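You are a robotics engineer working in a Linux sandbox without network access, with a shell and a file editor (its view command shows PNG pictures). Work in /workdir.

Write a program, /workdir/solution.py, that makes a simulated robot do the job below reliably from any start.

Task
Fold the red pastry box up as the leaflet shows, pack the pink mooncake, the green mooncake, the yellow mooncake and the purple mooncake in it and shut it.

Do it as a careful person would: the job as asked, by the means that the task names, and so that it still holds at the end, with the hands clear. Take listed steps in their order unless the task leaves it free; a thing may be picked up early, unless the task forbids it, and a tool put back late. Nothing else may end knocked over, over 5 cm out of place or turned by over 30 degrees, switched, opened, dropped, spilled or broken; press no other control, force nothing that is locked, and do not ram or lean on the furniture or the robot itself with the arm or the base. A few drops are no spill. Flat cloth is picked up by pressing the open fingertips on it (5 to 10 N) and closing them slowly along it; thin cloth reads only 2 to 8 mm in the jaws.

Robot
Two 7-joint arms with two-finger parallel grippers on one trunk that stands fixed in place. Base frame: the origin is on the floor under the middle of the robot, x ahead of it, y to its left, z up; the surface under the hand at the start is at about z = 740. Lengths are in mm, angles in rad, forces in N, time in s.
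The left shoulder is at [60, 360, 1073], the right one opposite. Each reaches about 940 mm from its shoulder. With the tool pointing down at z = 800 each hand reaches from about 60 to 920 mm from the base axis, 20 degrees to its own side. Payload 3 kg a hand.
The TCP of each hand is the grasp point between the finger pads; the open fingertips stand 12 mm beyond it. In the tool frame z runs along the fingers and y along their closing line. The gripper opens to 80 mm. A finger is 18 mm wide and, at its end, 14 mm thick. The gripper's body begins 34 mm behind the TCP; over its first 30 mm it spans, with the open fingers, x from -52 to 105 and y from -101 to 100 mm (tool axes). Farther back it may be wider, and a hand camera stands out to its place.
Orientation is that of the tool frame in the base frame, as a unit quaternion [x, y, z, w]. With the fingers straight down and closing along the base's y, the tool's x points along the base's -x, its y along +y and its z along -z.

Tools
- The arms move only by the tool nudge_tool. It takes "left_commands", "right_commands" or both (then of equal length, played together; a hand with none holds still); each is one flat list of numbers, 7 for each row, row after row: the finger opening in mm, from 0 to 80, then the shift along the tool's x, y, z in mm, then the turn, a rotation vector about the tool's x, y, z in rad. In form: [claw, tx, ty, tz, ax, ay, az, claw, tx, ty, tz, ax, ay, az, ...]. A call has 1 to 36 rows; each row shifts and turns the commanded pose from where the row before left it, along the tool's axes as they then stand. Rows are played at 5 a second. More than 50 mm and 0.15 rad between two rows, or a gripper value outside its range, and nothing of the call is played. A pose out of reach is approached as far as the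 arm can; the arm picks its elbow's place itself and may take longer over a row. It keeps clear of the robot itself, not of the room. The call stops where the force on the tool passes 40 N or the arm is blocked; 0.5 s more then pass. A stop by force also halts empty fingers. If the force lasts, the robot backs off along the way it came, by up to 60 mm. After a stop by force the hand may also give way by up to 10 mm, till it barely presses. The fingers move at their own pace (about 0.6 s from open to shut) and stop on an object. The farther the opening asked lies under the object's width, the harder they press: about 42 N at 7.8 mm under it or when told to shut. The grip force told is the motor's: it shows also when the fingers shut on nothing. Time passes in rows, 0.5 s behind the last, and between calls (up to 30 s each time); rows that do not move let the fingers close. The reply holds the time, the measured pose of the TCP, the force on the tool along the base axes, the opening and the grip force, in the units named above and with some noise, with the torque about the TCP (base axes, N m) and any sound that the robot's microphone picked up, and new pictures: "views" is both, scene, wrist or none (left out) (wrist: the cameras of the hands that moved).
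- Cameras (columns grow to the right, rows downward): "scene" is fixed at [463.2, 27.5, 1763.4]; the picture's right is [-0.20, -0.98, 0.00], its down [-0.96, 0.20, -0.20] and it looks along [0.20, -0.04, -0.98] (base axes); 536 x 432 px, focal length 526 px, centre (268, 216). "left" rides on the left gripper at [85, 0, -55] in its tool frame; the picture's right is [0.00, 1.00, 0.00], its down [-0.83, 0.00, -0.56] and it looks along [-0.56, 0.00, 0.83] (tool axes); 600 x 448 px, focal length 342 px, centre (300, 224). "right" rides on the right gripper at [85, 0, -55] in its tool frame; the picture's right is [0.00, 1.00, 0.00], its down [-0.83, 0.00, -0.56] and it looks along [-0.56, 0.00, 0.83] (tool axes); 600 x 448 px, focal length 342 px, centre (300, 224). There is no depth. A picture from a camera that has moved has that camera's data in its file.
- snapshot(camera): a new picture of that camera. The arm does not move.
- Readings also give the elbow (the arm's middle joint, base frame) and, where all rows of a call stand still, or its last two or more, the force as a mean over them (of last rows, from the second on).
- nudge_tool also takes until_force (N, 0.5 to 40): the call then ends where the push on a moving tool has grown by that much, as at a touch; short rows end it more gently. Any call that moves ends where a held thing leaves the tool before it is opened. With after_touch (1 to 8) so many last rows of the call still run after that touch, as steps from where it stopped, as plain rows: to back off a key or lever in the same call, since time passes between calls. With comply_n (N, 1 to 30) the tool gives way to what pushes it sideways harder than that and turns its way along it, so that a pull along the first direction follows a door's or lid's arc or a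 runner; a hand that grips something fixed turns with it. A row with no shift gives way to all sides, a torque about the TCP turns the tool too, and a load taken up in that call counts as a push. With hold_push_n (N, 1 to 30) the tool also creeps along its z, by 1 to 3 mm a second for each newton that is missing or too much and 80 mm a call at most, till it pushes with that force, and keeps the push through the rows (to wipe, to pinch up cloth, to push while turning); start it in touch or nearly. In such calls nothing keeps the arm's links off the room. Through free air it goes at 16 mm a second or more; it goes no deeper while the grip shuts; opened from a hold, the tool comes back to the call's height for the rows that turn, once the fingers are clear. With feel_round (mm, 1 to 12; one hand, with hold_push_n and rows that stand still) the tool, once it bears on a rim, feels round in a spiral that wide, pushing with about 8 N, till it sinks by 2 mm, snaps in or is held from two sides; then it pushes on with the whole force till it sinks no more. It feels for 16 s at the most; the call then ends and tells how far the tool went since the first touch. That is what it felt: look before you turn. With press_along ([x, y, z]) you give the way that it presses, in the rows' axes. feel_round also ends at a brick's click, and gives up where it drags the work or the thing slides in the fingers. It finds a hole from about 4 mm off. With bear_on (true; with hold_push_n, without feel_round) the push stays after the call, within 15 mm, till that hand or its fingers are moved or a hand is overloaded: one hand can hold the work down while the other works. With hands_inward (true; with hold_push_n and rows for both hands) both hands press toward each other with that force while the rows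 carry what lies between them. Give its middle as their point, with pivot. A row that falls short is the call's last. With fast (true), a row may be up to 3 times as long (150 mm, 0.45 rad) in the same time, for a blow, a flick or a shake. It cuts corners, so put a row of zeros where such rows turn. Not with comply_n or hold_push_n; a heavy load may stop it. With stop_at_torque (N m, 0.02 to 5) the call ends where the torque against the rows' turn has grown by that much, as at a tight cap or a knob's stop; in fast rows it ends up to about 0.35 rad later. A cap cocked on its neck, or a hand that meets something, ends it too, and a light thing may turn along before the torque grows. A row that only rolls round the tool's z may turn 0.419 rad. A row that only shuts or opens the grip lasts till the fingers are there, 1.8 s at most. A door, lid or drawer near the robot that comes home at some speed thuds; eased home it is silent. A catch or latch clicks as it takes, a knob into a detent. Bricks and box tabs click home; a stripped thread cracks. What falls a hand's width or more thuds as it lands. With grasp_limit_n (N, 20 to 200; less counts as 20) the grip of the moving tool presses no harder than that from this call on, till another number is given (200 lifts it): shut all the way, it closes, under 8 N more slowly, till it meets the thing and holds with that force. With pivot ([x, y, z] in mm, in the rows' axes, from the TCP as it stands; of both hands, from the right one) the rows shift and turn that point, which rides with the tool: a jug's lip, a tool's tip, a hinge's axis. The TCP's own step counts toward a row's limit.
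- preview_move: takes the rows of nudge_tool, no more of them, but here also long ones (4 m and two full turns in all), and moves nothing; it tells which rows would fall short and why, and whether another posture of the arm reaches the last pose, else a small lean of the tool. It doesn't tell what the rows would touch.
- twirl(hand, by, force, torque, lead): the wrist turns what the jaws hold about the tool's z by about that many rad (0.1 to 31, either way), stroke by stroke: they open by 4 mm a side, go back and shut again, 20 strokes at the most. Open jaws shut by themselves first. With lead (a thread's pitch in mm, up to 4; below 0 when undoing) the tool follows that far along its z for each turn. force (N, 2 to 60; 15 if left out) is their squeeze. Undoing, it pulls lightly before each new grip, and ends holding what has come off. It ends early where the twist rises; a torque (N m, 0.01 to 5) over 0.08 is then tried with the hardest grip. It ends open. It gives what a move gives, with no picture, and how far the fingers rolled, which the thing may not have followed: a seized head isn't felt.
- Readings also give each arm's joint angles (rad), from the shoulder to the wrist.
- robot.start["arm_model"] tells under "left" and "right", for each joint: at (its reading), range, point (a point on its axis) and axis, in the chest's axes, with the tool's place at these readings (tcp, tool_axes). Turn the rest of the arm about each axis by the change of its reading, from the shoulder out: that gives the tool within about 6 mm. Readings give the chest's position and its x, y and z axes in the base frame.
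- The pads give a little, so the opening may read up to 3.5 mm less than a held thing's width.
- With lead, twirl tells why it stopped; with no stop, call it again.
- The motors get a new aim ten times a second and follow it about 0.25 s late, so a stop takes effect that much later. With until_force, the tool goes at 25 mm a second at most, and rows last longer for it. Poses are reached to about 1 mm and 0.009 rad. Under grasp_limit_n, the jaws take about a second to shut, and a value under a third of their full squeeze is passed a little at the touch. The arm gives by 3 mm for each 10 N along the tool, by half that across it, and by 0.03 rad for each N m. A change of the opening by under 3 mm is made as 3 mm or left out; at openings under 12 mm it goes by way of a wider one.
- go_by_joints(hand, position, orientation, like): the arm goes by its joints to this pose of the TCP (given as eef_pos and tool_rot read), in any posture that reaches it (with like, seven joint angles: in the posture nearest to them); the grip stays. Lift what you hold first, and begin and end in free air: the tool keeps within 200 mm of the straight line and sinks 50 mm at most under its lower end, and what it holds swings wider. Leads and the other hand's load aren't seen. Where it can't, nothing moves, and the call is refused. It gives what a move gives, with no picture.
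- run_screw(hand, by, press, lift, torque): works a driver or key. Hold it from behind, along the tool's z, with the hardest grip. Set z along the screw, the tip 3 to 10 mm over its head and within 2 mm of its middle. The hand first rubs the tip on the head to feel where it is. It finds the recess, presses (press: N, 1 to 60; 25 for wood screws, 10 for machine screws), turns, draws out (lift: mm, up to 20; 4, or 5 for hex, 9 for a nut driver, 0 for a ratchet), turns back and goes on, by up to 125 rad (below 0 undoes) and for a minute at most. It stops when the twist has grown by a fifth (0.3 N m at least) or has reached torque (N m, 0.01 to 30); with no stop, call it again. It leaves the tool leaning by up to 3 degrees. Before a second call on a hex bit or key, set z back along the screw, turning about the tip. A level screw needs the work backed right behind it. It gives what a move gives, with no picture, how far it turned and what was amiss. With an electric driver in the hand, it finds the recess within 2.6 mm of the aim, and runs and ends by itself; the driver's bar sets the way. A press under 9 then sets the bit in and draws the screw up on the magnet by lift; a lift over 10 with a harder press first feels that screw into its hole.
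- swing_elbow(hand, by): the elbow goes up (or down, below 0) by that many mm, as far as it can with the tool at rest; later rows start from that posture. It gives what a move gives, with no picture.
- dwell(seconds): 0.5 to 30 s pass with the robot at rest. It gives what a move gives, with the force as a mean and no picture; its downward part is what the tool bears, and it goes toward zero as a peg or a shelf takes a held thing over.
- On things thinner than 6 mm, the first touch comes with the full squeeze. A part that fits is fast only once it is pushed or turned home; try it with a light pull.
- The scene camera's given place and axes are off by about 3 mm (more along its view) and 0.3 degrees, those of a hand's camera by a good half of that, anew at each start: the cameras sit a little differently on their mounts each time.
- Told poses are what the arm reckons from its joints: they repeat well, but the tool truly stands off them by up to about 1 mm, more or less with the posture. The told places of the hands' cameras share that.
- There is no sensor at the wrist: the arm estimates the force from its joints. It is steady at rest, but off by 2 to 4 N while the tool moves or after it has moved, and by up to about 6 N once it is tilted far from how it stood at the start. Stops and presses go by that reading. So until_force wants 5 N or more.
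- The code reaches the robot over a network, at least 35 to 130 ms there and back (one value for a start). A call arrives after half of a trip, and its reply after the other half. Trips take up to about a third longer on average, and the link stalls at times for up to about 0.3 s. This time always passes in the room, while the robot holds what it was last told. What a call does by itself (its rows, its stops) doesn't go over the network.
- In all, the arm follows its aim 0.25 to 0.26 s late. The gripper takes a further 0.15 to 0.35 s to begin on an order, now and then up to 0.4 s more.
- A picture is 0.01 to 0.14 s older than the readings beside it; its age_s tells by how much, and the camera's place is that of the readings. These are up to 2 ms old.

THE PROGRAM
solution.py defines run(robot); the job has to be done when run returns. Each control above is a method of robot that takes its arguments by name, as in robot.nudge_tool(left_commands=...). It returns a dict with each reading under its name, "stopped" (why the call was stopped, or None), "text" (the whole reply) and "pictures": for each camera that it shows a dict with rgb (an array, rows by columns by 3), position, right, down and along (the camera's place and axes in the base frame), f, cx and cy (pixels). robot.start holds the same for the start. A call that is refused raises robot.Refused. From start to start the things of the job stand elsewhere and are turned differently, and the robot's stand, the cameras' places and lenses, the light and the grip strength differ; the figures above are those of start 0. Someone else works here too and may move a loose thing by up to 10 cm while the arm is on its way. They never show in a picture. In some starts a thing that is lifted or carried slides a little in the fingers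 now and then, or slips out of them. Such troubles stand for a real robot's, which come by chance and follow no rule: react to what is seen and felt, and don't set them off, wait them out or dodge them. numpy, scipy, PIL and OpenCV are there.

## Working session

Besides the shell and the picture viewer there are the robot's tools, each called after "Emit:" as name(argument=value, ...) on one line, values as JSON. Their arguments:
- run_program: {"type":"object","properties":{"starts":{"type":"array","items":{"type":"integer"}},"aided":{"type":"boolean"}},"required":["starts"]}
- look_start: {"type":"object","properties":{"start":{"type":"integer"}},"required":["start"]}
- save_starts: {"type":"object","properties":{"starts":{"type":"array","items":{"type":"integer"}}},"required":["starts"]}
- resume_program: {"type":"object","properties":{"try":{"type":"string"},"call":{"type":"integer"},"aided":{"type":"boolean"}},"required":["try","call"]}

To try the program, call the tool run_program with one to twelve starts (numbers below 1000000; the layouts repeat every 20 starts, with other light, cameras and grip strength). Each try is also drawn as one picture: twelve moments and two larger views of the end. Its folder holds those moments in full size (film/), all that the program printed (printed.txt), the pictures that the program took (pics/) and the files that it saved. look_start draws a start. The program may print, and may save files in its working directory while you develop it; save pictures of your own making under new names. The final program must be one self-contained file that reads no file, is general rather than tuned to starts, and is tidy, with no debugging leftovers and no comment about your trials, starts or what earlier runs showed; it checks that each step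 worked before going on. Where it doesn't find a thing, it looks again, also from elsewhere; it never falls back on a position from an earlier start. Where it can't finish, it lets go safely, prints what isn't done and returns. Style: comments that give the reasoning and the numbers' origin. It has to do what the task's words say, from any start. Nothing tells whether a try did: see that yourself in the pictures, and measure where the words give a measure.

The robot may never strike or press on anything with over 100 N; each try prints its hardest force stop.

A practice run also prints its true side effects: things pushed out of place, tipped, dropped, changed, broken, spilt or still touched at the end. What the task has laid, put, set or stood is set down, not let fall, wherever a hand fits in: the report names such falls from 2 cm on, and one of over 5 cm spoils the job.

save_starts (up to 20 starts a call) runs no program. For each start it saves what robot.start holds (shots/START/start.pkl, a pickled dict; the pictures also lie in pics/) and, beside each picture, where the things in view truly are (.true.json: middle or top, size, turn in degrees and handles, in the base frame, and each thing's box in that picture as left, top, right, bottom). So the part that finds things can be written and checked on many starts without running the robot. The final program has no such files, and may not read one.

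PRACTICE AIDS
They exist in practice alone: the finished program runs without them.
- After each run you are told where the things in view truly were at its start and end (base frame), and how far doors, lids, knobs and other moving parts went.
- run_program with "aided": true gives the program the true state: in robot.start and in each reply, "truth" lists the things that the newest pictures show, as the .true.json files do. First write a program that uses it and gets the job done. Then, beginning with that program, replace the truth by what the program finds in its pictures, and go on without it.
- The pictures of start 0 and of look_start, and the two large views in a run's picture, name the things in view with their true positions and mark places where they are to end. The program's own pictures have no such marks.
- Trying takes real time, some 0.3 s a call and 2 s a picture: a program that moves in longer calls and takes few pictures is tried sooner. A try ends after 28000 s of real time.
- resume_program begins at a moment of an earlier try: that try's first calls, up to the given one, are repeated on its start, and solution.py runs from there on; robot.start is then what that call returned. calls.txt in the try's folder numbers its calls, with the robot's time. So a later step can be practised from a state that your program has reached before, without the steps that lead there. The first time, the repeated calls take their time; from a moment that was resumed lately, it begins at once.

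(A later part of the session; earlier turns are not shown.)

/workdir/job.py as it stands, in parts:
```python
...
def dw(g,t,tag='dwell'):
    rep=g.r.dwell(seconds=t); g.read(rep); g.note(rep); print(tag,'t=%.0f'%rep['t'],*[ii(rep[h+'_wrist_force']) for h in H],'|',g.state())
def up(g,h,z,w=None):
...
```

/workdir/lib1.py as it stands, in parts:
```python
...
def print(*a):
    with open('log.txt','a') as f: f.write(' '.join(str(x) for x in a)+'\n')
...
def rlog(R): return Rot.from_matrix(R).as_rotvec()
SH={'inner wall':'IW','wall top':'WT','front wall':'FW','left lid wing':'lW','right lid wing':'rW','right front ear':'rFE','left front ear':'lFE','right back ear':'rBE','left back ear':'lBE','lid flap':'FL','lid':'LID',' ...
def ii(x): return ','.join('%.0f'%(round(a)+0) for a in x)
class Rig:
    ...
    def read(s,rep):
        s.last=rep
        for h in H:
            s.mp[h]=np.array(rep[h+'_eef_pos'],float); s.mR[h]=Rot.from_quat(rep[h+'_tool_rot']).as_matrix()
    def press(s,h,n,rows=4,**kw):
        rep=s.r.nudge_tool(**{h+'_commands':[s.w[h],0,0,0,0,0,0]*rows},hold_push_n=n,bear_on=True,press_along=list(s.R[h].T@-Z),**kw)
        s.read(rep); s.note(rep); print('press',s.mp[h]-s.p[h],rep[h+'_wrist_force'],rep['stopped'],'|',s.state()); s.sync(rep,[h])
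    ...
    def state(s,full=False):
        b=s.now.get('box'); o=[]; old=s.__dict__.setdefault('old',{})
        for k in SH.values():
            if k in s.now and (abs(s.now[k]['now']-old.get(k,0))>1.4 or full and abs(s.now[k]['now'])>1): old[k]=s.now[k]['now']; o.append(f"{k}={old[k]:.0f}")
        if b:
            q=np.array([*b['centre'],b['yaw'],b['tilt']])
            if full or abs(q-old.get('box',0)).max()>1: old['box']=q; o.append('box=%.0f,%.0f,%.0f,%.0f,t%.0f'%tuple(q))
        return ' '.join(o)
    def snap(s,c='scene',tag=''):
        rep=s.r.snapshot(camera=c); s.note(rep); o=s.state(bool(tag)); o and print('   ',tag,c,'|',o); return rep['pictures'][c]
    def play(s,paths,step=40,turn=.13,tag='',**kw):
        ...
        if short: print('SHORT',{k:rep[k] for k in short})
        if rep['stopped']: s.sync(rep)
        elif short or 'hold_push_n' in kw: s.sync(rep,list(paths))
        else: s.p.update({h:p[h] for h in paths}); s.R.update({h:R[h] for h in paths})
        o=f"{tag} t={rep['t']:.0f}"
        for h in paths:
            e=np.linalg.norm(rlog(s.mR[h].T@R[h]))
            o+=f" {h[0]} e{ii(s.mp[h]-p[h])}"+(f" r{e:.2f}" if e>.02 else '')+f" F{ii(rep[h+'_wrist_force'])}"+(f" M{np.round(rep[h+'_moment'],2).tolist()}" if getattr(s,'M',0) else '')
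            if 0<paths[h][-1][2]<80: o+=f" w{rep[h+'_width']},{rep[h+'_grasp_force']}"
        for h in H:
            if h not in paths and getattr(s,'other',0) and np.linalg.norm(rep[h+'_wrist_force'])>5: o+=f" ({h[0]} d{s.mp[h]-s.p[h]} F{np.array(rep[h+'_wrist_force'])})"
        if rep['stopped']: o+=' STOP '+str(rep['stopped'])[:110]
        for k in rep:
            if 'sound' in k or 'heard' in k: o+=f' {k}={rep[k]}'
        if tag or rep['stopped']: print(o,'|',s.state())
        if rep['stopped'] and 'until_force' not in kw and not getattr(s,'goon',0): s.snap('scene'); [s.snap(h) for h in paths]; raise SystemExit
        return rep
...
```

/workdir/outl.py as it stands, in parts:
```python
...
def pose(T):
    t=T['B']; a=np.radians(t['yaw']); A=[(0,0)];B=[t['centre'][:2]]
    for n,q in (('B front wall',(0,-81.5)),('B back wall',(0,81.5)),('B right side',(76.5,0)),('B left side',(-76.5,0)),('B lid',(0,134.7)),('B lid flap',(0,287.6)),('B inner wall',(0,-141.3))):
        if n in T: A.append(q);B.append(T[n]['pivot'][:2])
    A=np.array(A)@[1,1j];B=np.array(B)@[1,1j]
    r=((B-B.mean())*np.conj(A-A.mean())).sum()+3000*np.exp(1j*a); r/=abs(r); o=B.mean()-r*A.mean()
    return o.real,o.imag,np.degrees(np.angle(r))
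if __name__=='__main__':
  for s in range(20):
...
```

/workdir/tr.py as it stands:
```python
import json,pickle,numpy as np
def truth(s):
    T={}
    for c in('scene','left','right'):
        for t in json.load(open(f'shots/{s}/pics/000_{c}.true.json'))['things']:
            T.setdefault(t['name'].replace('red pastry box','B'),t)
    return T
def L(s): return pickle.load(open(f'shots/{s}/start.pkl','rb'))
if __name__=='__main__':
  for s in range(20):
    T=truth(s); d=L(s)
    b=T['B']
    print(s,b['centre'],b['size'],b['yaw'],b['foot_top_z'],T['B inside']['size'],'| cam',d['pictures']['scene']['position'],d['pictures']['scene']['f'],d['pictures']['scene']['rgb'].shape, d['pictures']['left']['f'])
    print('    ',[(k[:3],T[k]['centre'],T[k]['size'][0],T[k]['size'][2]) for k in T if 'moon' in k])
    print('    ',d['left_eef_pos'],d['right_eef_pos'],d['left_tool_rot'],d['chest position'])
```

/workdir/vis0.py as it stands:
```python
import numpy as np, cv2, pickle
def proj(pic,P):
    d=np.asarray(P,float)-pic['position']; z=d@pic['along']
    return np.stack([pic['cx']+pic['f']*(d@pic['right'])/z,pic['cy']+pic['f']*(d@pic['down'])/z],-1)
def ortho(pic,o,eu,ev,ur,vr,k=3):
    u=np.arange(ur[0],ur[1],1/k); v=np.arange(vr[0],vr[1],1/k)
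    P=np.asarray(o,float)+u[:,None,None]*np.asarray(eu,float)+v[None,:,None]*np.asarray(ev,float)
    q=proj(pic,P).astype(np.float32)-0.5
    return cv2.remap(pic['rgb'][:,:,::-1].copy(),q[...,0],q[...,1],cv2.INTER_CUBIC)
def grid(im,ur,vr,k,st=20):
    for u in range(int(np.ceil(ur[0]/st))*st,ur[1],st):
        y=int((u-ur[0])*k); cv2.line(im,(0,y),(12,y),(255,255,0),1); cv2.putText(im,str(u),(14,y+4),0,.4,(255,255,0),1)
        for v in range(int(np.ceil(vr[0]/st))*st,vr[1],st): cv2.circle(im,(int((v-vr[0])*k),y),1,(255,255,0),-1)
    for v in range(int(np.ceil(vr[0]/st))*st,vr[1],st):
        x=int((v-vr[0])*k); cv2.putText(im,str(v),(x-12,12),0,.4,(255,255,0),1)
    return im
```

```bash
cd /workdir; cat runs/053_start9/pics/003_left.json; echo; mkdir -p src; cat > src/a_model.py <<'E'
"""Fold the red pastry box, pack the four mooncakes in it and shut it.

Lengths are in mm, forces in N and angles in degrees unless a name says otherwise.

Most places are given in the box's frame: its origin lies on the board under the middle of the
box's floor, u runs across the blank away from the robot, v along it toward the lid, z up.  The
hand on the lid's side is the "rear" hand, the other one the "front" hand.  As a rule one hand
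holds the card down while the other folds it.
"""
from collections import namedtuple

import cv2
import numpy as np
from scipy.spatial.transform import Rotation

HANDS = ("left", "right")
CAKES = ("pink", "green", "yellow", "purple")
Z = np.array([0.0, 0.0, 1.0])

# The room: the task gives the table's height, the rest is the size of the things on it.
TABLE_Z = 740.0
BOARD_Z = 749.0
BOARD_HALF = np.array([160.0, 380.0])
CAKE_RADIUS, CAKE_HEIGHT = 23.5, 22.0
CARD = 3.0

# The gripper, from the robot's description: the tips stand 12 beyond the TCP, and a finger is 18
# wide and, pad included, 13.5 thick at its tip.
TIP, FINGER_HALF, FINGER = 12.0, 9.0, 13.5
SHOULDER = {"left": np.array([60.0, 360.0, 1073.0]), "right": np.array([60.0, -360.0, 1073.0])}
# The arm gives 3 mm for 10 N along the tool; pads and card add a little.
STIFFNESS = 2.6


class Trouble(Exception):
    """Something that keeps the present step from being finished."""


def sin(degrees):
    return np.sin(np.radians(degrees))


def cos(degrees):
    return np.cos(np.radians(degrees))


def unit(vector):
    return np.asarray(vector, float) / np.linalg.norm(vector)


def turned(rotvec_rad):
    return Rotation.from_rotvec(np.asarray(rotvec_rad, float)).as_matrix()


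def turn_between(first, second):
    """The rotation vector (rad, in the first one's axes) from one orientation to another."""
    return Rotation.from_matrix(first.T @ second).as_rotvec()


def wrapped(degrees):
    return (degrees + 180) % 360 - 180


def pointing_down(toward_camera):
    """The tool's axes with the fingers straight down and the camera on the given side."""
    x = unit(toward_camera)
    return np.column_stack([x, np.cross(-Z, x), -Z])


# ----------------------------------------------------------------------------------- the blank

Panel = namedtuple("Panel", "parent hinge outward outline")
Pose = namedtuple("Pose", "p R w")  # the TCP, the tool's axes and the opening

# The blank's creases and lengths, measured on its outline.
SIDE_U, WALL = 76.5, 53.0
EAR_V = 78.3
END_V = 81.5
INNER_END_V = -192.0
LID_V, LID = 134.7, 153.0
FLAP_V, FLAP = 287.6, 43.4
WING_U, WING = 72.0, 43.0
RIM = WALL + 1.5


def blank_panels():
    """Each panel with its parent, a point of its crease, the way it extends, and its outline."""
    def strip(half, v0, v1):
        return [(-half, v0), (half, v0), (half, v1), (-half, v1)]

    panels = {
        "floor": Panel(None, None, None, strip(SIDE_U, -END_V, END_V)),
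        "front wall": Panel("floor", (0, -END_V), (0, -1), strip(77.5, -134.5, -END_V)),
        "wall top": Panel("front wall", (0, -134.5), (0, -1), strip(74, -141.3, -134.5)),
        "inner wall": Panel("wall top", (0, -141.3), (0, -1),
                            [(-70.7, -191.7), (70.7, -191.7), (74, -141.3), (-74, -141.3)]),
        "back wall": Panel("floor", (0, END_V), (0, 1), strip(77.5, END_V, LID_V)),
        "lid": Panel("back wall", (0, LID_V), (0, 1), strip(72.5, LID_V, FLAP_V)),
        "flap": Panel("lid", (0, FLAP_V), (0, 1),
                      [(-67, FLAP_V), (67, FLAP_V), (55.5, 331.7), (-55.5, 331.7)]),
    }
    wall = [(SIDE_U, -79), (129.6, -79), (129.6, 79), (SIDE_U, 79)]
    ear = [(80, EAR_V), (127.3, EAR_V), (127.3, 118), (117, 137.6), (80, 137.6)]
    wing = [(WING_U, 141), (84.3, 146), (95, 156), (106.7, 172.7), (116.5, 192), (116.7, 263),
            (WING_U, 281)]
    for side, s in (("near", -1), ("far", 1)):
        panels[f"{side} wall"] = Panel("floor", (s * SIDE_U, 0), (s, 0),
                                       [(s * u, v) for u, v in wall])
        panels[f"{side} wing"] = Panel("lid", (s * WING_U, 0), (s, 0),
                                       [(s * u, v) for u, v in wing])
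        for end, e in (("front", -1), ("back", 1)):
            panels[f"{side} {end} ear"] = Panel(f"{side} wall", (0, e * EAR_V), (0, e),
                                                [(s * u, e * v) for u, v in ear])
    return panels


PANELS = blank_panels()
CREASES = [name for name, panel in PANELS.items() if panel.parent]
SLABS = {name: np.array([(u, v, z) for z in (0, CARD) for u, v in panel.outline], float)
         for name, panel in PANELS.items()}
SIDE_NAME = {-1: "near", 1: "far"}


class Frame:
    """A frame on the board: its origin, and the heading of its v axis in the base frame."""

    def __init__(self, x, y, heading):
        self.place = np.array([x, y, heading], float)
        self.origin = np.array([x, y, BOARD_Z])
        self.v = np.array([cos(heading), sin(heading), 0.0])
        self.u = np.cross(self.v, Z) * (1 if self.v[1] > 0 else -1)
        self.axes = np.array([self.u, self.v, Z])

    def way(self, u, v, z=0.0):
        return np.array([u, v, z]) @ self.axes

    def point(self, u, v, z=0.0):
        return self.origin + self.way(u, v, z)

    def local(self, points):
        return (np.asarray(points) - self.origin) @ self.axes.T


class Box(Frame):
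    """The box's place and the angles of its creases (0 is flat)."""

    def __init__(self, x, y, heading, angles=None):
        super().__init__(x, y, heading)
        self.angles = dict(angles or dict.fromkeys(CREASES, 0.0))
        self.rear, self.front = HANDS if self.v[1] > 0 else HANDS[::-1]

    def folded(self, angles):
        return Box(*self.place, {**self.angles, **angles})

    def shape(self):
        """The corners of every panel, in the box's frame."""
        moves, corners = {None: (np.eye(3), np.zeros(3))}, {}
        for name, panel in PANELS.items():
            R, t = moves[panel.parent]
            if panel.parent:
                out, angle = np.array([*panel.outward, 0.0]), self.angles[name]
                hinge = np.array([*panel.hinge, CARD / 2])
                fold = (np.eye(3) + (cos(angle) - 1) * (np.outer(out, out) + np.outer(Z, Z))
                        + sin(angle) * (np.outer(Z, out) - np.outer(out, Z)))
                R, t = R @ fold, t + R @ (hinge - fold @ hinge)
            moves[name] = R, t
            corners[name] = SLABS[name] @ R.T + t
        return corners

    def corners(self):
        """The corners of every panel, in the base frame."""
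        return {name: self.origin + c @ self.axes for name, c in self.shape().items()}

    def tool(self, camera, lean=(0, 0)):
        """The tool's axes, fingers down: its camera toward (u, v), its wrist leant to (u, v)."""
        return turned(np.radians(np.cross(Z, self.way(*lean)))) @ pointing_down(self.way(*camera))

    def pose(self, place, R, w=0.0, at=(0, 0, TIP)):
        """The pose that puts the tool's point `at` on the box's point `place`."""
        return Pose(self.point(*place) - R @ np.array(at, float), R, w)


E
cat > src/b_vision.py <<'E'
# -------------------------------------------------------------------------------------- seeing

# Colours as (ln R/G, ln G/B), which shade and exposure leave alone.  A camera's cast shifts all
# of them by up to 0.07; the nearest two lie 0.23 apart.
COLOURS = {"card": (1.04, 0.22), "board": (0.18, 0.32), "table": (0.31, 0.51), "grey": (0.05, 0.07),
           "pink": (0.50, 0.02), "green": (-0.10, 0.61), "yellow": (0.24, 0.90),
           "purple": (0.32, -0.28)}
CARD_EDGE = 0.57  # ln R/G of a pixel that is half card and half board
# How far a camera sits off its given place (mm) and axes (rad), from the robot's description.
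MOUNT_SPREAD = {"scene": [3, 3, 6] + [0.005] * 3,
                "left": [1.5] * 3 + [0.003] * 3, "right": [1.5] * 3 + [0.003] * 3}


class View:
    """A picture with its camera and the colours of its pixels."""

    def __init__(self, camera, picture, mount):
        self.camera, self.mount = camera, mount
        self.eye = np.array(picture["position"], float)
        self.axes = np.array([picture[k] for k in ("right", "down", "along")], float)
        self.f = picture["f"]
        self.centre = np.array([picture["cx"], picture["cy"]]) - 0.5
        rgb = cv2.GaussianBlur(np.asarray(picture["rgb"], np.float32), (0, 0), 0.7)
        log = np.log(rgb + 2)
        self.chroma = log[..., :2] - log[..., 1:]
        off = np.stack([np.linalg.norm(self.chroma - np.float32(c), axis=2)
                        for c in COLOURS.values()])
        # Very dark pixels have no colour to speak of.
        self.kind = np.where(rgb.max(axis=2) > 28, off.argmin(axis=0), list(COLOURS).index("grey"))
        self.size = self.kind.shape

    def shows(self, *colours):
        return np.isin(self.kind, [list(COLOURS).index(c) for c in colours])

    def project(self, points, mount=None):
        mount = self.mount if mount is None else mount
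        q = (np.asarray(points) - self.eye) @ self.axes.T
        q = q + mount[:3] + np.cross(mount[3:], q)
        return self.centre + self.f * q[..., :2] / np.maximum(q[..., 2:], 15)

    def at_height(self, pixels, z):
        """The points at height z that these pixels show."""
        q = (np.asarray(pixels, float) - self.centre) / self.f
        q = np.concatenate([q, np.ones_like(q[..., :1])], axis=-1)
        rays = (q - np.cross(self.mount[3:], q)) @ self.axes
        eye = self.eye - self.mount[:3] @ self.axes
        return eye + rays * (z - eye[2]) / np.minimum(rays[..., 2:], -1e-3)

    def silhouette(self, corners):
        mask = np.zeros(self.size, np.uint8)
        for points in corners.values():
            hull = cv2.convexHull(np.round(self.project(points) * 8).astype(np.int32))
            cv2.fillConvexPoly(mask, hull, 1, shift=3)
        return mask


def sample(image, pixels):
    """The image's values at these pixels (rows by columns by 2); 0 outside it."""
    pixels = np.asarray(pixels, np.float32)
    return cv2.remap(np.asarray(image, np.float32), pixels[..., 0], pixels[..., 1], cv2.INTER_LINEAR)


def ground(middle, half, cell):
    """A square grid of points on the board's plane; its rows run along x."""
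    steps = np.arange(-half, half + 1) * cell
    x, y = np.meshgrid(middle[0] + steps, middle[1] + steps, indexing="ij")
    return np.dstack([x, y, np.full_like(x, BOARD_Z)])


def best_match(maps, templates, headings, grid):
    """The place and heading where the templates agree best with the maps, and how well."""
    best = (-np.inf,)
    for heading in headings:
        shapes = templates(heading)
        score = sum(cv2.matchTemplate(m, t, cv2.TM_CCORR) for m, t in zip(maps, shapes))
        if score.max() > best[0]:
            row, column = np.unravel_index(score.argmax(), score.shape)
            half = len(shapes[0]) // 2
            best = (score.max(), *grid[row + half, column + half, :2], heading)
    return best[1:]


def search_box(views, guess, shift, headings):
    """The box's rough place, up to `shift` from the guess, by its shadow on the board's plane."""
    cell, half = 4.0, 100
    grid = ground(guess.origin, half + int(shift / cell), cell)
    maps = [sample(1.0 * v.shows("card") - v.shows("board", "table"), v.project(grid))
            for v in views]

    def templates(heading):
        corners = Box(*guess.place[:2], heading, guess.angles).corners().values()
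        shadows = []
        for view in views:
            shadow = np.zeros((2 * half + 1,) * 2, np.float32)
            for c in corners:
                cast = view.eye + (c - view.eye) * (BOARD_Z - view.eye[2]) / (c[:, 2:] - view.eye[2])
                cells = (cast - guess.origin)[:, 1::-1] / cell + half
                cv2.fillConvexPoly(shadow, cv2.convexHull(np.round(cells).astype(np.int32)), 1)
            shadows.append(shadow)
        return shadows

    return Box(*best_match(maps, templates, headings, grid), guess.angles)


def outline_points(view, box):
    """Points every 5 mm along the box's silhouette: (panel, corner, corner, share), and normals."""
    corners = box.corners()
    mask = view.silhouette(corners)
    first, ends, shares, normals = 0, [], [], []
    for points in corners.values():
        pixels = view.project(points)
        hull = cv2.convexHull(pixels.astype(np.float32), returnPoints=False)[:, 0]
        for a, b in zip(hull, np.roll(hull, 1)):
            count = int(np.linalg.norm(points[a] - points[b]) / 5)
            along = pixels[b] - pixels[a]
            if count and np.linalg.norm(along) > 3:
                normal = unit([along[1], -along[0]])
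                normal *= np.sign(normal @ (pixels[a] + pixels[b] - 2 * pixels.mean(axis=0))) or 1
                ends += [(first + a, first + b)] * count
                shares += list((np.arange(count) + 0.5) / count)
                normals += [normal] * count
        first += len(points)
    ends, shares, normals = np.array(ends), np.array(shares)[:, None], np.array(normals)
    every = np.vstack(list(corners.values()))
    pixels = view.project(every[ends[:, 0]] * (1 - shares) + every[ends[:, 1]] * shares)
    beside = pixels[:, None] + normals[:, None] * np.array([2.0, 4.5])[:, None]
    free = (sample(1 - mask, beside) > 0.9).all(axis=1)
    return ends[free], shares[free], normals[free], pixels[free]


def card_edges(view, pixels, normals, reach):
    """How far along its normal each pixel is from where card gives way to wood; else nan."""
    steps = np.arange(-reach - 3, reach + 3.5, 0.5)
    lines = pixels[:, None] + normals[:, None] * steps[:, None]
    red = sample(view.chroma[..., 0], lines) - CARD_EDGE
    wood = sample(view.shows("board", "table"), lines) > 0.5
    a, b = red[:, 6:-7], red[:, 7:-6]
    edge = (a > 0) & (b <= 0) & (red[:, 2:-11] > 0.1) & wood[:, 13:]
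    offsets = np.where(edge, steps[6:-7] + 0.5 * a / np.maximum(a - b, 1e-6), np.inf)
    nearest = offsets[np.arange(len(pixels)), np.abs(offsets).argmin(axis=1)]
    return np.where(np.isfinite(nearest), nearest, np.nan)


def fit_box(views, box, creases=(), calibrate=False):
    """Fit the box's silhouette to the card's edges in the pictures.

    The box's place and the named creases are free; with `calibrate` so are the cameras' mounts,
    which the views share with all later ones.  Returns the box and the number of edge points
    that agree with it.
    """
    mounts = {v.camera: v.mount for v in views} if calibrate else {}
    count = 3 + len(creases)
    start = np.concatenate([box.place, [box.angles[c] for c in creases], np.zeros(6 * len(mounts))])
    spread = np.concatenate([[50, 50, 20], [8] * len(creases), *[MOUNT_SPREAD[c] for c in mounts]])

    def unpack(x):
        return (Box(*x[:3], {**box.angles, **dict(zip(creases, x[3:count]))}),
                dict(zip(mounts, x[count:].reshape(-1, 6))))

    def predicted(x, found):
        model, own = unpack(x)
        every = np.vstack(list(model.corners().values()))
        return np.concatenate([
            (view.project(every[ends[:, 0]] * (1 - shares) + every[ends[:, 1]] * shares,
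                          own.get(view.camera)) * normals).sum(axis=1)
            for view, ends, shares, normals in found])

    x, agreeing = start.copy(), 0
    for reach in (14, 12, 9, 6, 4, 3, 3):
        found, misses = [], []
        for view in views:
            ends, shares, normals, pixels = outline_points(view, unpack(x)[0])
            if len(pixels):
                offsets = card_edges(view, pixels, normals, reach)
                seen = ~np.isnan(offsets)
                found.append((view, ends[seen], shares[seen], normals[seen]))
                misses += list(offsets[seen])
        if len(misses) < 30:
            return box, 0
        misses, now = np.array(misses), predicted(x, found)
        slopes = np.column_stack([(predicted(x + nudge, found) - now) * 100
                                  for nudge in np.diag(spread / 100)])
        # Neighbouring points share their errors, so each counts as if it were good to 1.5 pixels.
        weights = 1 / (1 + (misses / (reach / 3)) ** 2) / 1.5 ** 2
        x = x + spread * np.linalg.solve(slopes.T * weights @ slopes + np.eye(len(x)),
                                         slopes.T @ (weights * misses) - (x - start) / spread)
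        for camera, mount in unpack(x)[1].items():
            mounts[camera][:] = mount
        agreeing = int((np.abs(misses) < 1.5).sum())
    return unpack(x)[0], agreeing


def find_board(views, box):
    """The board: the pale oblong on the orange table, somewhere under the blank."""
    cell, half = 3.0, 150
    grid = ground(box.point(0, 70), half + 50, cell)
    pale = np.zeros(grid.shape[:2], np.float32)
    for view in views:
        pixels = view.project(grid)
        wood = sample(view.shows("board", "table"), pixels) > 0.99
        if wood.sum() > 2000:
            # Parting the two woods in each picture by itself takes its colour cast out.
            tint = sample(view.chroma.sum(axis=2), pixels)
            level = np.mean(np.percentile(tint[wood], [8, 70]))
            pale += wood * np.clip((level - tint) / 0.08, -1, 1)

    def templates(heading):
        frame = Frame(*box.point(0, 70)[:2], heading)
        out = (np.abs(frame.local(ground(frame.origin, half, cell))[..., :2]) - BOARD_HALF).max(axis=2)
        return [np.float32(np.clip(-out / cell, -1, 1) * (np.abs(out) < 20))]

    heading = box.place[2]
    for turns in (np.arange(-36, 37, 2), np.arange(-2, 2.1, 0.4)):
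        x, y, heading = best_match([pale], templates, heading + turns, grid)
    return Frame(x, y, heading)


def cake_seat(board, place):
    """How a cake rests at this place: the height of its middle, and the axis it tips about.

    One whose middle is beyond the board's edge leans from that edge down to the table.
    """
    local = board.local(place)[:2]
    beyond = np.abs(local) - BOARD_HALF
    edge = beyond.argmax()
    height = np.interp(beyond[edge], [0, 20, 26, 30], [0, -4, -5, TABLE_Z - BOARD_Z])
    tips = -6 < beyond[edge] < 30
    return BOARD_Z + CAKE_HEIGHT / 2 + height, board.axes[1 - edge] if tips else None


def cake_silhouette(view, middle, up=Z):
    ring = np.arange(0, 360, 15)
    across = unit(np.cross(up, [0.6, 0.8, 0.0]))
    rim = CAKE_RADIUS * (np.outer(cos(ring), across) + np.outer(sin(ring), np.cross(up, across)))
    return view.project(np.vstack([middle + rim + up * s * CAKE_HEIGHT / 2 for s in (-1, 1)]))


def find_cake(view, colour, height_at):
    """Where this picture shows the cake's middle and what share of it is in sight; else None."""
    mask = cv2.morphologyEx(view.shows(colour).astype(np.uint8), cv2.MORPH_OPEN, np.ones((3, 3)))
    best = None
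    for contour in cv2.findContours(mask, cv2.RETR_EXTERNAL, cv2.CHAIN_APPROX_SIMPLE)[0]:
        if cv2.contourArea(contour) < 60:
            continue
        seen = cv2.moments(cv2.convexHull(contour))
        target = np.array([seen["m10"], seen["m01"]]) / seen["m00"]
        middle, aim = view.at_height(target, BOARD_Z + CAKE_HEIGHT / 2), target
        if np.linalg.norm(middle[:2] - [600, 0]) > 800:
            continue
        # In perspective a silhouette's centroid lies a little off the middle's picture.
        for _ in range(3):
            middle = view.at_height(aim, height_at(middle))
            due = cv2.moments(cv2.convexHull(np.float32(cake_silhouette(view, middle))))
            aim = aim + target - np.array([due["m10"], due["m01"]]) / due["m00"]
        share = (cv2.contourArea(contour) + cv2.arcLength(contour, True) / 2) / due["m00"]
        if 0.3 < share < 1.4 and (best is None or abs(share - 1) < abs(best[1] - 1)):
            best = middle, share
    return best


E
cat > tv.py <<'E'
import time,sys
from tr import *
from outl import pose
exec(open('src/a_model.py').read()+open('src/b_vision.py').read())
np.set_printoptions(precision=1,suppress=True,linewidth=200)
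for s in range(20):
    d=L(s); T=truth(s); x,y,a=pose(T); t0=time.time()
    V=[View(c,d['pictures'][c],np.zeros(6)) for c in ('scene','left','right')]
    b=search_box(V,Box(580,50,90),300,range(0,360,4)); t1=time.time()
    o=f'{s} coarse {b.place[:2]-(x,y)} {wrapped(b.place[2]-a-90):.1f} |'
    for vs in ([V[0]],[V[1]],[V[2]],V[1:]):
        f,n=fit_box(vs,b); o+=f' {f.place[:2]-(x,y)} {wrapped(f.place[2]-a-90):.1f} n{n}'
    f,n=fit_box(V,b,calibrate=True); o+=f' | {f.place[:2]-(x,y)} {wrapped(f.place[2]-a-90):.1f} n{n}'
    bd=find_board(V,f); o+=f' bd{f.local(bd.origin)[:2]} {bd.place[2]-f.place[2]:.1f} t{t1-t0:.1f},{time.time()-t1:.1f}'
    print(o)
E
python3 tv.py
```

```text
{"position": [395.0, 359.6, 1104.3], "right": [0.0013, 1.0, -0.0003], "down": [0.8261, -0.0008, 0.5636], "along": [0.5636, -0.001, -0.8261], "f": 341.5, "cx": 300.0, "cy": 224.0, "age_s": 0.027}
0 coarse [-4.8 -4.2] -1.2 | [-7.7 -3.2] -0.4 n249 [-1.1 -2.6] -0.0 n170 [ 2.1 -3.9] -0.4 n102 [ 0.8 -2.9] 0.4 n235 | [ 0.2 -2.8] -0.2 n531 bd[-2.2 56.8] 18.8 t1.1,0.9
1 coarse [-4.5  0.2] 2.1 | [3.1 2.3] -0.2 n160 [-1.2 -0.4] 0.1 n135 [-1.3 -1.2] 0.4 n169 [-1.  -1.1] 0.3 n308 | [ 0.5 -0.1] 0.2 n471 bd[-0. 97.] 0.0 t1.1,0.9
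2 coarse [-0.4  2.5] -1.5 | [-1.4  3.9] -0.1 n283 [ 0.8 -0.8] 0.1 n63 [-0.4 -1.5] 0.3 n112 [ 0.6 -1.3] 0.1 n173 | [ 1.1 -0.6] 0.1 n459 bd[ 0.2 94. ] 0.0 t1.0,0.9
3 coarse [-2.9  2.3] -1.6 | [-6.3  4.1] -0.1 n251 [-2.2  1.5] 0.0 n181 [-5.6  1.6] 0.5 n188 [-3.3  1.5] -0.0 n308 | [-1.8  1.6] 0.1 n622 bd[ 0.1 94. ] 0.0 t1.0,0.9
4 coarse [-3.2 -0.6] 1.1 | [0.7 0.5] -0.3 n271 [ 1.1 -3.2] 0.1 n127 [-6.4 -2.2] 0.6 n110 [-0.4 -2.3] -0.6 n168 | [-1.  -2.4] 0.1 n506 bd[-0.4 94. ] 0.0 t1.0,1.0
5 coarse [2.1 1.5] 0.8 | [6.4 4.4] 0.1 n242 [-1.2  0.7] -0.0 n106 [ 3.  -0.6] 0.5 n161 [ 1.3 -0.3] 0.8 n222 | [2.5 0.7] 0.3 n511 bd[-0.6 94. ] 0.0 t1.1,1.0
6 coarse [1.4 2.1] -1.3 | [1.8 6.2] -0.1 n260 [ 2.8 -1. ] 0.0 n201 [ 0.3 -0.9] 0.1 n160 [ 1.4 -1.2] -0.3 n342 | [ 1.4 -1.1] 0.0 n620 bd[-12.3  68.5] -8.0 t1.1,0.9
7 coarse [-2.8  1.5] -0.8 | [-6.2  1.4] -0.0 n224 [-1.8  0.6] 0.0 n183 [-1.1 -2.1] 0.1 n198 [-1.7 -1.1] 0.2 n366 | [-0.8 -0.2] 0.0 n606 bd[ 0.5 94. ] 0.0 t1.0,0.9
8 coarse [4.1 0.3] -2.0 | [-0.1 -0.2] -0.0 n185 [ 1.5 -1.8] -0.1 n170 [ 3.5 -2.5] -0.2 n202 [ 2.5 -2.2] -0.0 n355 | [ 1.7 -1.4] -0.2 n579 bd[ 0.1 94. ] 0.0 t1.0,0.9
9 coarse [-1.7 -0.9] 1.3 | [ 1.1 -5.6] -0.2 n202 [-0.4 -0. ] -0.3 n210 [ 0.1 -1.3] -0.0 n170 [-0.2 -0.4] -0.1 n357 | [ 0.5 -0.5] -0.2 n621 bd[-0.2 94. ] -0.4 t1.0,0.9
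10 coarse [-2.5  3.3] -1.1 | [-2.7  5.3] -0.1 n223 [-1.4  1. ] 0.0 n175 [-1.2 -2.3] 0.0 n216 [-1.4 -1.5] 0.1 n367 | [-0.3  0.1] -0.0 n610 bd[ 0.4 94. ] 0.0 t1.0,0.9
11 coarse [ 0.2 -5.7] -1.1 | [  1.2 -11. ] -0.1 n276 [-1.7 -1.8] 0.0 n143 [1.7 0.8] -0.2 n102 [-1.   0.3] 0.3 n182 | [-0.3 -1.3] -0.1 n545 bd[-2.6 91. ] -0.4 t1.0,0.9
12 coarse [4.2 4. ] -1.6 | [6.9 1.3] -0.2 n276 [-0.2  0.6] -0.6 n69 [1.9 2. ] -0.2 n122 [1.1 1.7] -0.1 n166 | [1.6 1.2] -0.3 n476 bd[ 0.3 94. ] 0.0 t1.0,0.9
13 coarse [-2.9  1.9] 1.4 | [0.5 1.2] -0.4 n289 [2.9 0.7] 0.1 n132 [ 2.5 -0.6] 0.1 n74 [2.8 0.5] 0.1 n201 | [3.3 0. ] 0.0 n489 bd[ 21.3 145.3] 13.6 t1.0,0.9
14 coarse [2.  0.6] -0.6 | [ 1.1 -1.5] 0.1 n279 [-0.5  2.7] -0.3 n175 [-2.  -1.4] 0.2 n84 [-0.6  2.4] -0.2 n218 | [0.3 0.9] -0.1 n531 bd[34.  78.8] 5.6 t1.0,0.9
15 coarse [2.  1.3] -2.0 | [2.5 0.1] -0.1 n180 [-0.2  0. ] -0.0 n119 [1.2 0.1] -0.1 n206 [0.8 0.1] 0.0 n323 | [ 1.7 -0.3] -0.1 n513 bd[ 0. 94.] 0.0 t1.0,0.9
16 coarse [-2.6 -0.6] 0.1 | [-4.5 -0.5] -0.1 n264 [ 2.8 -1.4] -0.1 n78 [-1.  -0.5] -0.1 n111 [ 1.3 -0.5] -0.6 n166 | [-0.2 -0.7] -0.1 n471 bd[-0.7 94. ] 0.0 t1.0,0.9
17 coarse [-0.1  0.3] -0.0 | [2.3 2.5] 0.2 n274 [ 0.6 -0.1] -0.2 n61 [ 1.1 -2.3] -0.0 n104 [ 1.  -1.6] -0.0 n153 | [ 0.7 -1.1] -0.1 n432 bd[-0.8 94. ] 0.0 t1.0,0.9
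18 coarse [-4.8 -0.5] 1.6 | [-3.7  2.4] 0.2 n280 [-2.3  0.7] -0.2 n152 [1.3 0.5] 0.1 n88 [-1.2  0.3] 0.6 n172 | [0.1 0.9] 0.0 n520 bd[-0.2 94. ] 0.0 t1.0,0.9
19 coarse [3.5 1. ] 1.2 | [2.4 0.4] -0.1 n252 [ 1.2 -0.3] -0.2 n221 [1.5 1.6] -0.0 n56 [1.3 0. ] -0.1 n269 | [1.3 0.7] -0.1 n534 bd[-9.2 21.4] -24.0 t1.0,0.9
```

```bash
cd /workdir; grep -h SHORT runs/*/log.txt | cut -c1-330 | sort | uniq | head -4; grep -h -o "STOP.*|" runs/*/log.txt | sed 's/[0-9.]\+/#/g' | cut -c1-130| sort | uniq -c; grep -h -o "heard=.*|" runs/*/log.txt | cut -c1-100 | sort | uniq -c; grep -h "^above" runs/05*/log.txt runs/03*/log.txt | cut -c1-70 | head; python3 -c "
from tr import *
d=L(3); print(d['left_eef_pos'],d['left_tool_rot'])"; grep -h "^over\|^board\|^edge\|^hold" runs/030*/log.txt | head -20 | cut -c1-80
```

```text
      7 STOP stopped in row # (left hand): the force on the tool passed its limit at # N (the readings are from after the  |
      2 STOP stopped in row # (left hand): the force on the tool passed its limit at # N (the readings are from after the |
      8 STOP stopped in row # (left hand): the held thing left the tool; the commanded pose is now the measured one |
      1 STOP stopped in row # (right hand): the force on the tool passed its limit at # N (the readings are from after th |
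      5 STOP stopped in row # (right hand): the force on the tool passed its limit at # N (the readings are from after the |
      1 STOP stopped in row # (right hand): the held thing left the tool; the commanded pose is now the measured one |
      1 heard=click, click |
above t=301 l e0,0,1 F0,0,-1 w59.7,0.2 | IW=90
above t=201 r e0,-1,-1 F0,-1,2 | 
above t=208 l e0,0,1 F1,1,-1 (r d[ 4.1 -0.8  9.7] F[ 3.3  0.1 28.7]) |
above t=209 l e0,0,0 F0,0,0 (r d[ 4.1 -0.8  9.7] F[ 3.2  0.  28.5]) | 
above t=236 l e-1,-1,1 F0,1,-1 (r d[ 3.2 -0.9  9.5] F[ 2.4  0.3 30.1])
above t=265 l e-1,0,2 F0,0,-1 | 
above t=271 r e0,0,-1 F0,1,3 (l d[ 1.3 -0.1 12.3] F[-3.3  5.6 22.3]) |
above t=272 r e0,0,-1 F1,-1,2 (l d[ 1.3 -0.2 12.3] F[-3.   5.8 22.1]) 
above t=273 r e0,0,0 F2,0,2 (l d[ 0.1 -0.1  0. ] F[-3.1  5.2 22.4]) | 
above t=273 r e0,0,0 F2,0,2 | 
[476.2, 311.8, 1086.5] [0.0, 1.0, 0.0, 0.0]
over t=203 r e1,0,-1 F0,-1,4 | 
hold t=204 r e2,0,10 F-1,3,30 | 
hold t=205 r e4,-1,10 F4,0,29 | 
over t=210 l e0,0,0 F1,0,-1 (r d[ 4.  -0.8  9.7] F[ 3.   0.3 29.1]) | 
board t=211 l e0,0,1 F2,0,-1 (r d[ 4.  -0.8  9.7] F[ 3.1  0.2 28.6]) | 
edge t=213 l e-7,0,0 F-18,7,4 (r d[ 3.9 -0.9  9.7] F[ 3.7 -0.3 27.8]) | 
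edge at -3.9316617235709828 -0.8999999999999773
overfold t=227 l e1,-1,4 F2,0,3 (r d[ 3.4 -0.8  9.5] F[ 3.1  0.6 29.5]) | rW=163
over t=237 l e-1,-1,2 F0,0,0 (r d[ 3.2 -1.   9.5] F[ 2.6  0.5 29.7]) | 
board t=238 l e0,-1,2 F-1,0,1 (r d[ 3.2 -1.   9.5] F[ 2.4  0.2 29.9]) | 
edge t=240 l e3,0,2 F9,0,-1 (r d[ 2.8 -0.9  9.4] F[ 0.9  0.  30.9]) | lW=2 box=5
edge t=241 l e3,1,3 F11,2,0 (r d[ 2.4 -1.   9.4] F[-0.3 -0.8 31.7]) | box=545,11
edge at 1.4810535809424579 0.35460300146746704
overfold t=256 l e-1,-2,5 F-1,-1,4 (r d[ 2.2 -1.   9.3] F[-1.  -0.5 30.4]) | lW=
over t=268 l e0,0,1 F0,0,-1 | 
hold t=269 l e0,-1,6 F-3,1,9 | 
hold t=269 l e1,0,12 F-4,7,23 | 
over t=273 r e0,0,0 F2,0,1 (l d[ 1.4 -0.3 12.3] F[-4.3  5.7 23.6]) | 
board t=275 r e0,0,2 F-2,0,9 (l d[ 1.4 -0.4 12.3] F[-2.5  4.6 21.7]) | 
edge t=277 r e0,-4,0 F-1,-9,3 (l d[ 1.5 -0.5 12.3] F[-2.5  4.9 22. ]) | 
```

```bash
cd /workdir; cat > src/c_rig.py <<'E'
# -------------------------------------------------------------------------------------- moving

def twist(hand, pose):
    """How far the wrist is turned from the middle of its range, which ends at about 164."""
    x, _, z = pose.R.T
    level_x = x - (z - Z) * x[2] / (z[2] - 1)
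    arm = pose.p - SHOULDER[hand]
    turn = np.degrees(np.arctan2(-level_x[1], -level_x[0]) - np.arctan2(arm[1], arm[0]))
    return wrapped(turn + (45 if hand == "left" else -45))


def stretch(hand, p, z_axis):
    """How far the arm is stretched with its TCP at p; straight, it measures 719.

    The wrist's middle lies 210 behind the TCP and 88 off the tool's axis.
    """
    wrist = p - 210 * z_axis - SHOULDER[hand]
    along = (wrist * z_axis).sum(axis=-1)
    return np.hypot(along, np.sqrt((wrist ** 2).sum(axis=-1) - along ** 2) - 88)


class Rig:
    """The two arms, moved by absolute poses, and the cameras."""

    def __init__(self, robot):
        self.robot, self.reply, self.heard = robot, robot.start, ""
        # The rows are relative to the commanded pose, which differs from the measured one in touch.
        self.aim = {h: self.measured(h)._replace(w=float(robot.start[f"{h}_width"])) for h in HANDS}
        self.mounts = {camera: np.zeros(6) for camera in MOUNT_SPREAD}

    def measured(self, hand):
        return Pose(np.array(self.reply[f"{hand}_eef_pos"], float),
                    Rotation.from_quat(self.reply[f"{hand}_tool_rot"]).as_matrix(),
                    self.reply[f"{hand}_width"])

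    def force(self, hand):
        return np.array(self.reply[f"{hand}_wrist_force"], float)

    def give(self, hand):
        """How far the hand is held back from its commanded place."""
        return self.measured(hand).p - self.aim[hand].p

    def settle(self, hand):
        self.aim[hand] = self.measured(hand)._replace(w=self.aim[hand].w)

    def view(self, camera):
        return View(camera, self.robot.snapshot(camera=camera)["pictures"][camera],
                    self.mounts[camera])

    def dwell(self, seconds):
        self.reply = self.robot.dwell(seconds=seconds)

    def steps(self, paths, step):
        """The paths cut into rows of at most `step` mm and 0.13 rad: a pose for each hand."""
        last, rows = self.aim, []
        for poses in zip(*paths.values()):
            goal = dict(zip(paths, poses))
            shift = {h: goal[h].p - last[h].p for h in goal}
            turn = {h: turn_between(last[h].R, goal[h].R) for h in goal}
            count = int(max(max(np.linalg.norm(shift[h]) / step, np.linalg.norm(turn[h]) / 0.13)
                            for h in goal) - 1e-6) + 1
            rows += [{h: Pose(last[h].p + shift[h] * k, last[h].R @ turned(turn[h] * k), goal[h].w)
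                      for h in goal} for k in np.arange(1, count + 1) / count]
            last = goal
        return rows

    def play(self, paths, step=40.0, **options):
        """Move the hands together through their equally long lists of poses."""
        rows = self.steps(paths, step)
        while rows:
            batch, rows = rows[:36], rows[36:]
            commands = {f"{h}_commands": [] for h in paths}
            for row in batch:
                for h, pose in row.items():
                    was, self.aim[h] = self.aim[h], pose
                    commands[f"{h}_commands"] += [float(x) for x in (
                        pose.w, *was.R.T @ (pose.p - was.p), *turn_between(was.R, pose.R))]
            self.reply = self.robot.nudge_tool(**commands, **options)
            self.heard += str(self.reply.get("heard") or "")
            stop = self.reply["stopped"]
            if stop:
                for h in HANDS:
                    self.settle(h)
                if "left the tool" not in stop:
                    raise Trouble(stop)
                # A light grip can set this stop off with nothing lost, so the rest of the way is
                # played; the callers look at what they hold.
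                h = next(iter(paths))
                done = int(np.argmin([np.linalg.norm(row[h].p - self.aim[h].p) for row in batch]))
                rest = batch[done + 1:] + rows
                rows = self.steps({h: [row[h] for row in rest] for h in paths}, step)

    def move(self, hand, *poses, step=40.0, **options):
        self.play({hand: poses}, step, **options)

    def raised(self, hand, z):
        """The hand's pose with its TCP where fingertips at least z over the board would put it."""
        p, R, w = self.aim[hand]
        return Pose(np.array([p[0], p[1], max(p[2], BOARD_Z + TIP + z)]), R, w)

    def travel(self, goals, clear=80.0):
        """Go through free air, the fingertips at least `clear` over the board, and check it."""
        paths = {}
        for hand, goal in goals.items():
            here = self.raised(hand, clear)
            over = Pose(np.array([*goal.p[:2], max(goal.p[2], BOARD_Z + TIP + clear)]), *goal[1:])
            # The wrist can't turn through its stop, so the turn is laid out the way round it allows.
            roll = np.radians(twist(hand, over) - twist(hand, here))
            lean = turn_between(turned(Z * roll) @ here.R, over.R)
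            paths[hand] = [here] + [Pose(here.p + (over.p - here.p) * k,
                                         turned(Z * roll * k) @ here.R @ turned(lean * k), goal.w)
                                    for k in (1 / 3, 2 / 3, 1)] + [goal] * 2
        self.play(paths)
        for hand, goal in goals.items():
            if (np.linalg.norm(self.give(hand)) > 8
                    or np.linalg.norm(turn_between(goal.R, self.measured(hand).R)) > 0.06):
                self.settle(hand)
                raise Trouble(f"the {hand} hand did not get where it was sent")
            # In free air the measured pose is the commanded one: this drops the reckoning's drift.
            self.settle(hand)

    def hold(self, hand, pose, force, sideways=np.zeros(3)):
        """Press the fingertips down on the card at this pose, and leave them pressing."""
        p, R, w = pose
        self.move(hand, Pose(p + 5 * Z, R, w), step=15)
        # Pressed down, the arm creeps outward; aiming a little back keeps the card in place.
        back = unit((SHOULDER[hand] - p) * [1, 1, 0])
        self.move(hand, Pose(p + (0.3 * back - Z) * 0.6 * force / STIFFNESS, R, w), step=4)
        lack = self.force(hand) - (force * Z - sideways)
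        self.move(hand, Pose(self.aim[hand].p + lack / STIFFNESS, R, w))
        if self.force(hand)[2] < force / 2:
            raise Trouble("the holding hand found nothing to press on")

    def release(self, hand, clear=80.0):
        """Take the load off first, so that the arm's spring doesn't push the card aside."""
        _, R, w = self.aim[hand]
        self.move(hand, Pose(self.measured(hand).p + 2 * Z, R, w), step=15)
        self.move(hand, self.raised(hand, clear), step=20)


E
cat > dev.py <<'E'
"""dev wrapper: proxy robot that logs, saves views with truth"""
import sys,pickle,inspect,numpy as np,os
np.set_printoptions(precision=1,suppress=True,linewidth=200)
def log(*a):
    with open('log.txt','a') as f: f.write(' '.join(str(x) for x in a)+'\n')
def ii(x): return ','.join('%d'%round(a) for a in x)
SH={'inner wall':'IW','wall top':'WT','front wall':'FW','left lid wing':'lW','right lid wing':'rW','right front ear':'rFE','left front ear':'lFE','right back ear':'rBE','left back ear':'lBE','lid flap':'FL','lid':'LID','back wall':'BW','right side':'rS','left side':'lS'}
KNOWN={'stopped','text','t','chest position','chest axes','pictures','truth','heard'}
class Proxy:
    def __init__(s,robot,save=True):
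        s.r=robot; s.start=robot.start; s.Refused=robot.Refused; s.T={}; s.now={}; s.old={}; s.n=0; s.rig=None; s.save=save; s.note(robot.start); s.age={}
    def note(s,rep):
        s.now={}
        for t in rep.get('truth') or []:
            n=t['name'].replace('red pastry box','').strip(); n=SH.get(n,n or 'box'); s.T[n]=t; s.now[n]=t
    def state(s):
        o=[]
        for k in SH.values():
            if k in s.now and abs(s.now[k]['now']-s.old.get(k,0))>1.9: s.old[k]=s.now[k]['now']; o.append(f"{k}={s.old[k]:.0f}")
        b=s.now.get('box')
        if b:
            q=np.array([*b['centre'],b['yaw']%360,b['tilt']])
            if abs(q-s.old.get('box',0)).max()>1: s.old['box']=q; o.append('box=%.0f,%.0f,%.0f,%.0f,t%.0f'%tuple(q))
        for k,t in s.now.items():
            if k.endswith('mooncake') and 'goal' not in k:
                q=np.array([*t['centre'],t['tilt']])
                if abs(q-s.old.get(k,0)).max()>2: s.old[k]=q; o.append(k[:2]+'=%.0f,%.0f,%.0f,t%.0f'%tuple(q))
        return ' '.join(o)
    def pose(s):
        """true x,y,heading from the newest truth"""
        N=s.now
        if 'box' not in N: return None
        t=N['box']; a=np.radians(t['yaw']); A=[(0,0)];B=[t['centre'][:2]]
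        flat=abs(N.get('BW',{'now':9})['now'])<2
        for n,q,ok in (('FW',(0,-81.5),1),('BW',(0,81.5),1),('rS',(76.5,0),1),('lS',(-76.5,0),1),('LID',(0,134.7),flat),('FL',(0,287.6),flat)):
            if n in N and ok: A.append(q);B.append(N[n]['pivot'][:2])
        A=np.array(A)@[1,1j];B=np.array(B)@[1,1j]
        r=((B-B.mean())*np.conj(A-A.mean())).sum()+3000*np.exp(1j*a); r/=abs(r); o=B.mean()-r*A.mean()
        return np.array([o.real,o.imag,np.degrees(np.angle(r))+90])
    def where(s):
        o=[]; f=sys._getframe(2)
        while f:
            if f.f_code.co_filename.endswith('box.py') and f.f_code.co_name not in ('play','move','run','view','<listcomp>','<lambda>','attempt','<dictcomp>'): o.append((f.f_code.co_name,f.f_lineno))
            f=f.f_back
        return '<'.join(n for n,_ in o[:2])+(':%d'%o[0][1] if o else '')
    def __getattr__(s,name):
        def call(**kw):
            rep=getattr(s.r,name)(**kw); s.n+=1
            if name=='preview_move': return rep
            s.note(rep); o=f"{s.n} {s.where()} t{rep['t']:.0f}"
            if name=='snapshot':
                o+=' '+kw['camera']
                if s.save: pickle.dump(dict(cam=kw['camera'],pic=rep['pictures'][kw['camera']],truth=s.now,pose=s.pose(),where=s.where(),read={k:v for k,v in rep.items() if k[:4] in('left','righ')}),open(f'v{s.n:03d}.pkl','wb'))
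            for h in ('left','right'):
                F=np.array(rep[h+'_wrist_force']); moved=h+'_commands' in kw
                if s.rig and name!='snapshot' and (moved or np.linalg.norm(F)>8):
                    o+=f" {h[0] if moved else '('+h[0]} e{ii(np.array(rep[h+'_eef_pos'])-s.rig.aim[h].p)} F{ii(F)}"
                    if moved and (rep[h+'_grasp_force']>.5 and s.rig.aim[h].w>1 or abs(rep[h+'_width']-s.rig.aim[h].w)>1): o+=f" w{rep[h+'_width']}/{rep[h+'_grasp_force']}"
            for k in rep:
                if k not in KNOWN and k[:4] not in ('left','righ'): o+=f' {k}={rep[k]}'
            if rep.get('heard'): o+=' heard='+rep['heard']
            if rep['stopped']: o+=' STOP '+rep['stopped'][:100]
            log(o,'|',s.state())
            return rep
        return call
def load(robot,save=True):
    M={'__name__':'box'}; exec(compile(open('/workdir/box.py').read(),'/workdir/box.py','exec'),M)
    P=Proxy(robot,save); init=M['Rig'].__init__
    def new(self,r): init(self,r); P.rig=self
    M['Rig'].__init__=new; M['print']=lambda *a:(log('PRINT',*a),print(*a)); M['log']=log; M['P']=P
    return M,P
E
cat src/[a-c]_*.py > box.py
cat > solution.py <<'E'
import sys; sys.path.insert(0,'/workdir')
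import dev
def run(robot):
    M,P=dev.load(robot); globals().update(M)
    rig=Rig(P)
    rig.travel({h:Pose(np.array([430,y,1080.]),pointing_down((-1,0,0)),80) for h,y in zip(HANDS,(230,-230))})
    V=[rig.view(c) for c in ('left','right','scene')]
    b=search_box(V,Box(580,50,90),300,range(0,360,4)); b,n=fit_box(V,b)
    for ang,z in ((-90,200),(0,200),(60,200),(0,130)):
        G={}
        for h,v,e in ((b.front,-60,-1),(b.rear,230,1)):
            d=(sin(ang),e*cos(ang)); G[h]=b.pose((-20+41*d[0],v+41*d[1],z),b.tool(d),80)
        rig.travel(G); [rig.view(h) for h in HANDS]
E
```

```text
(no output)
```

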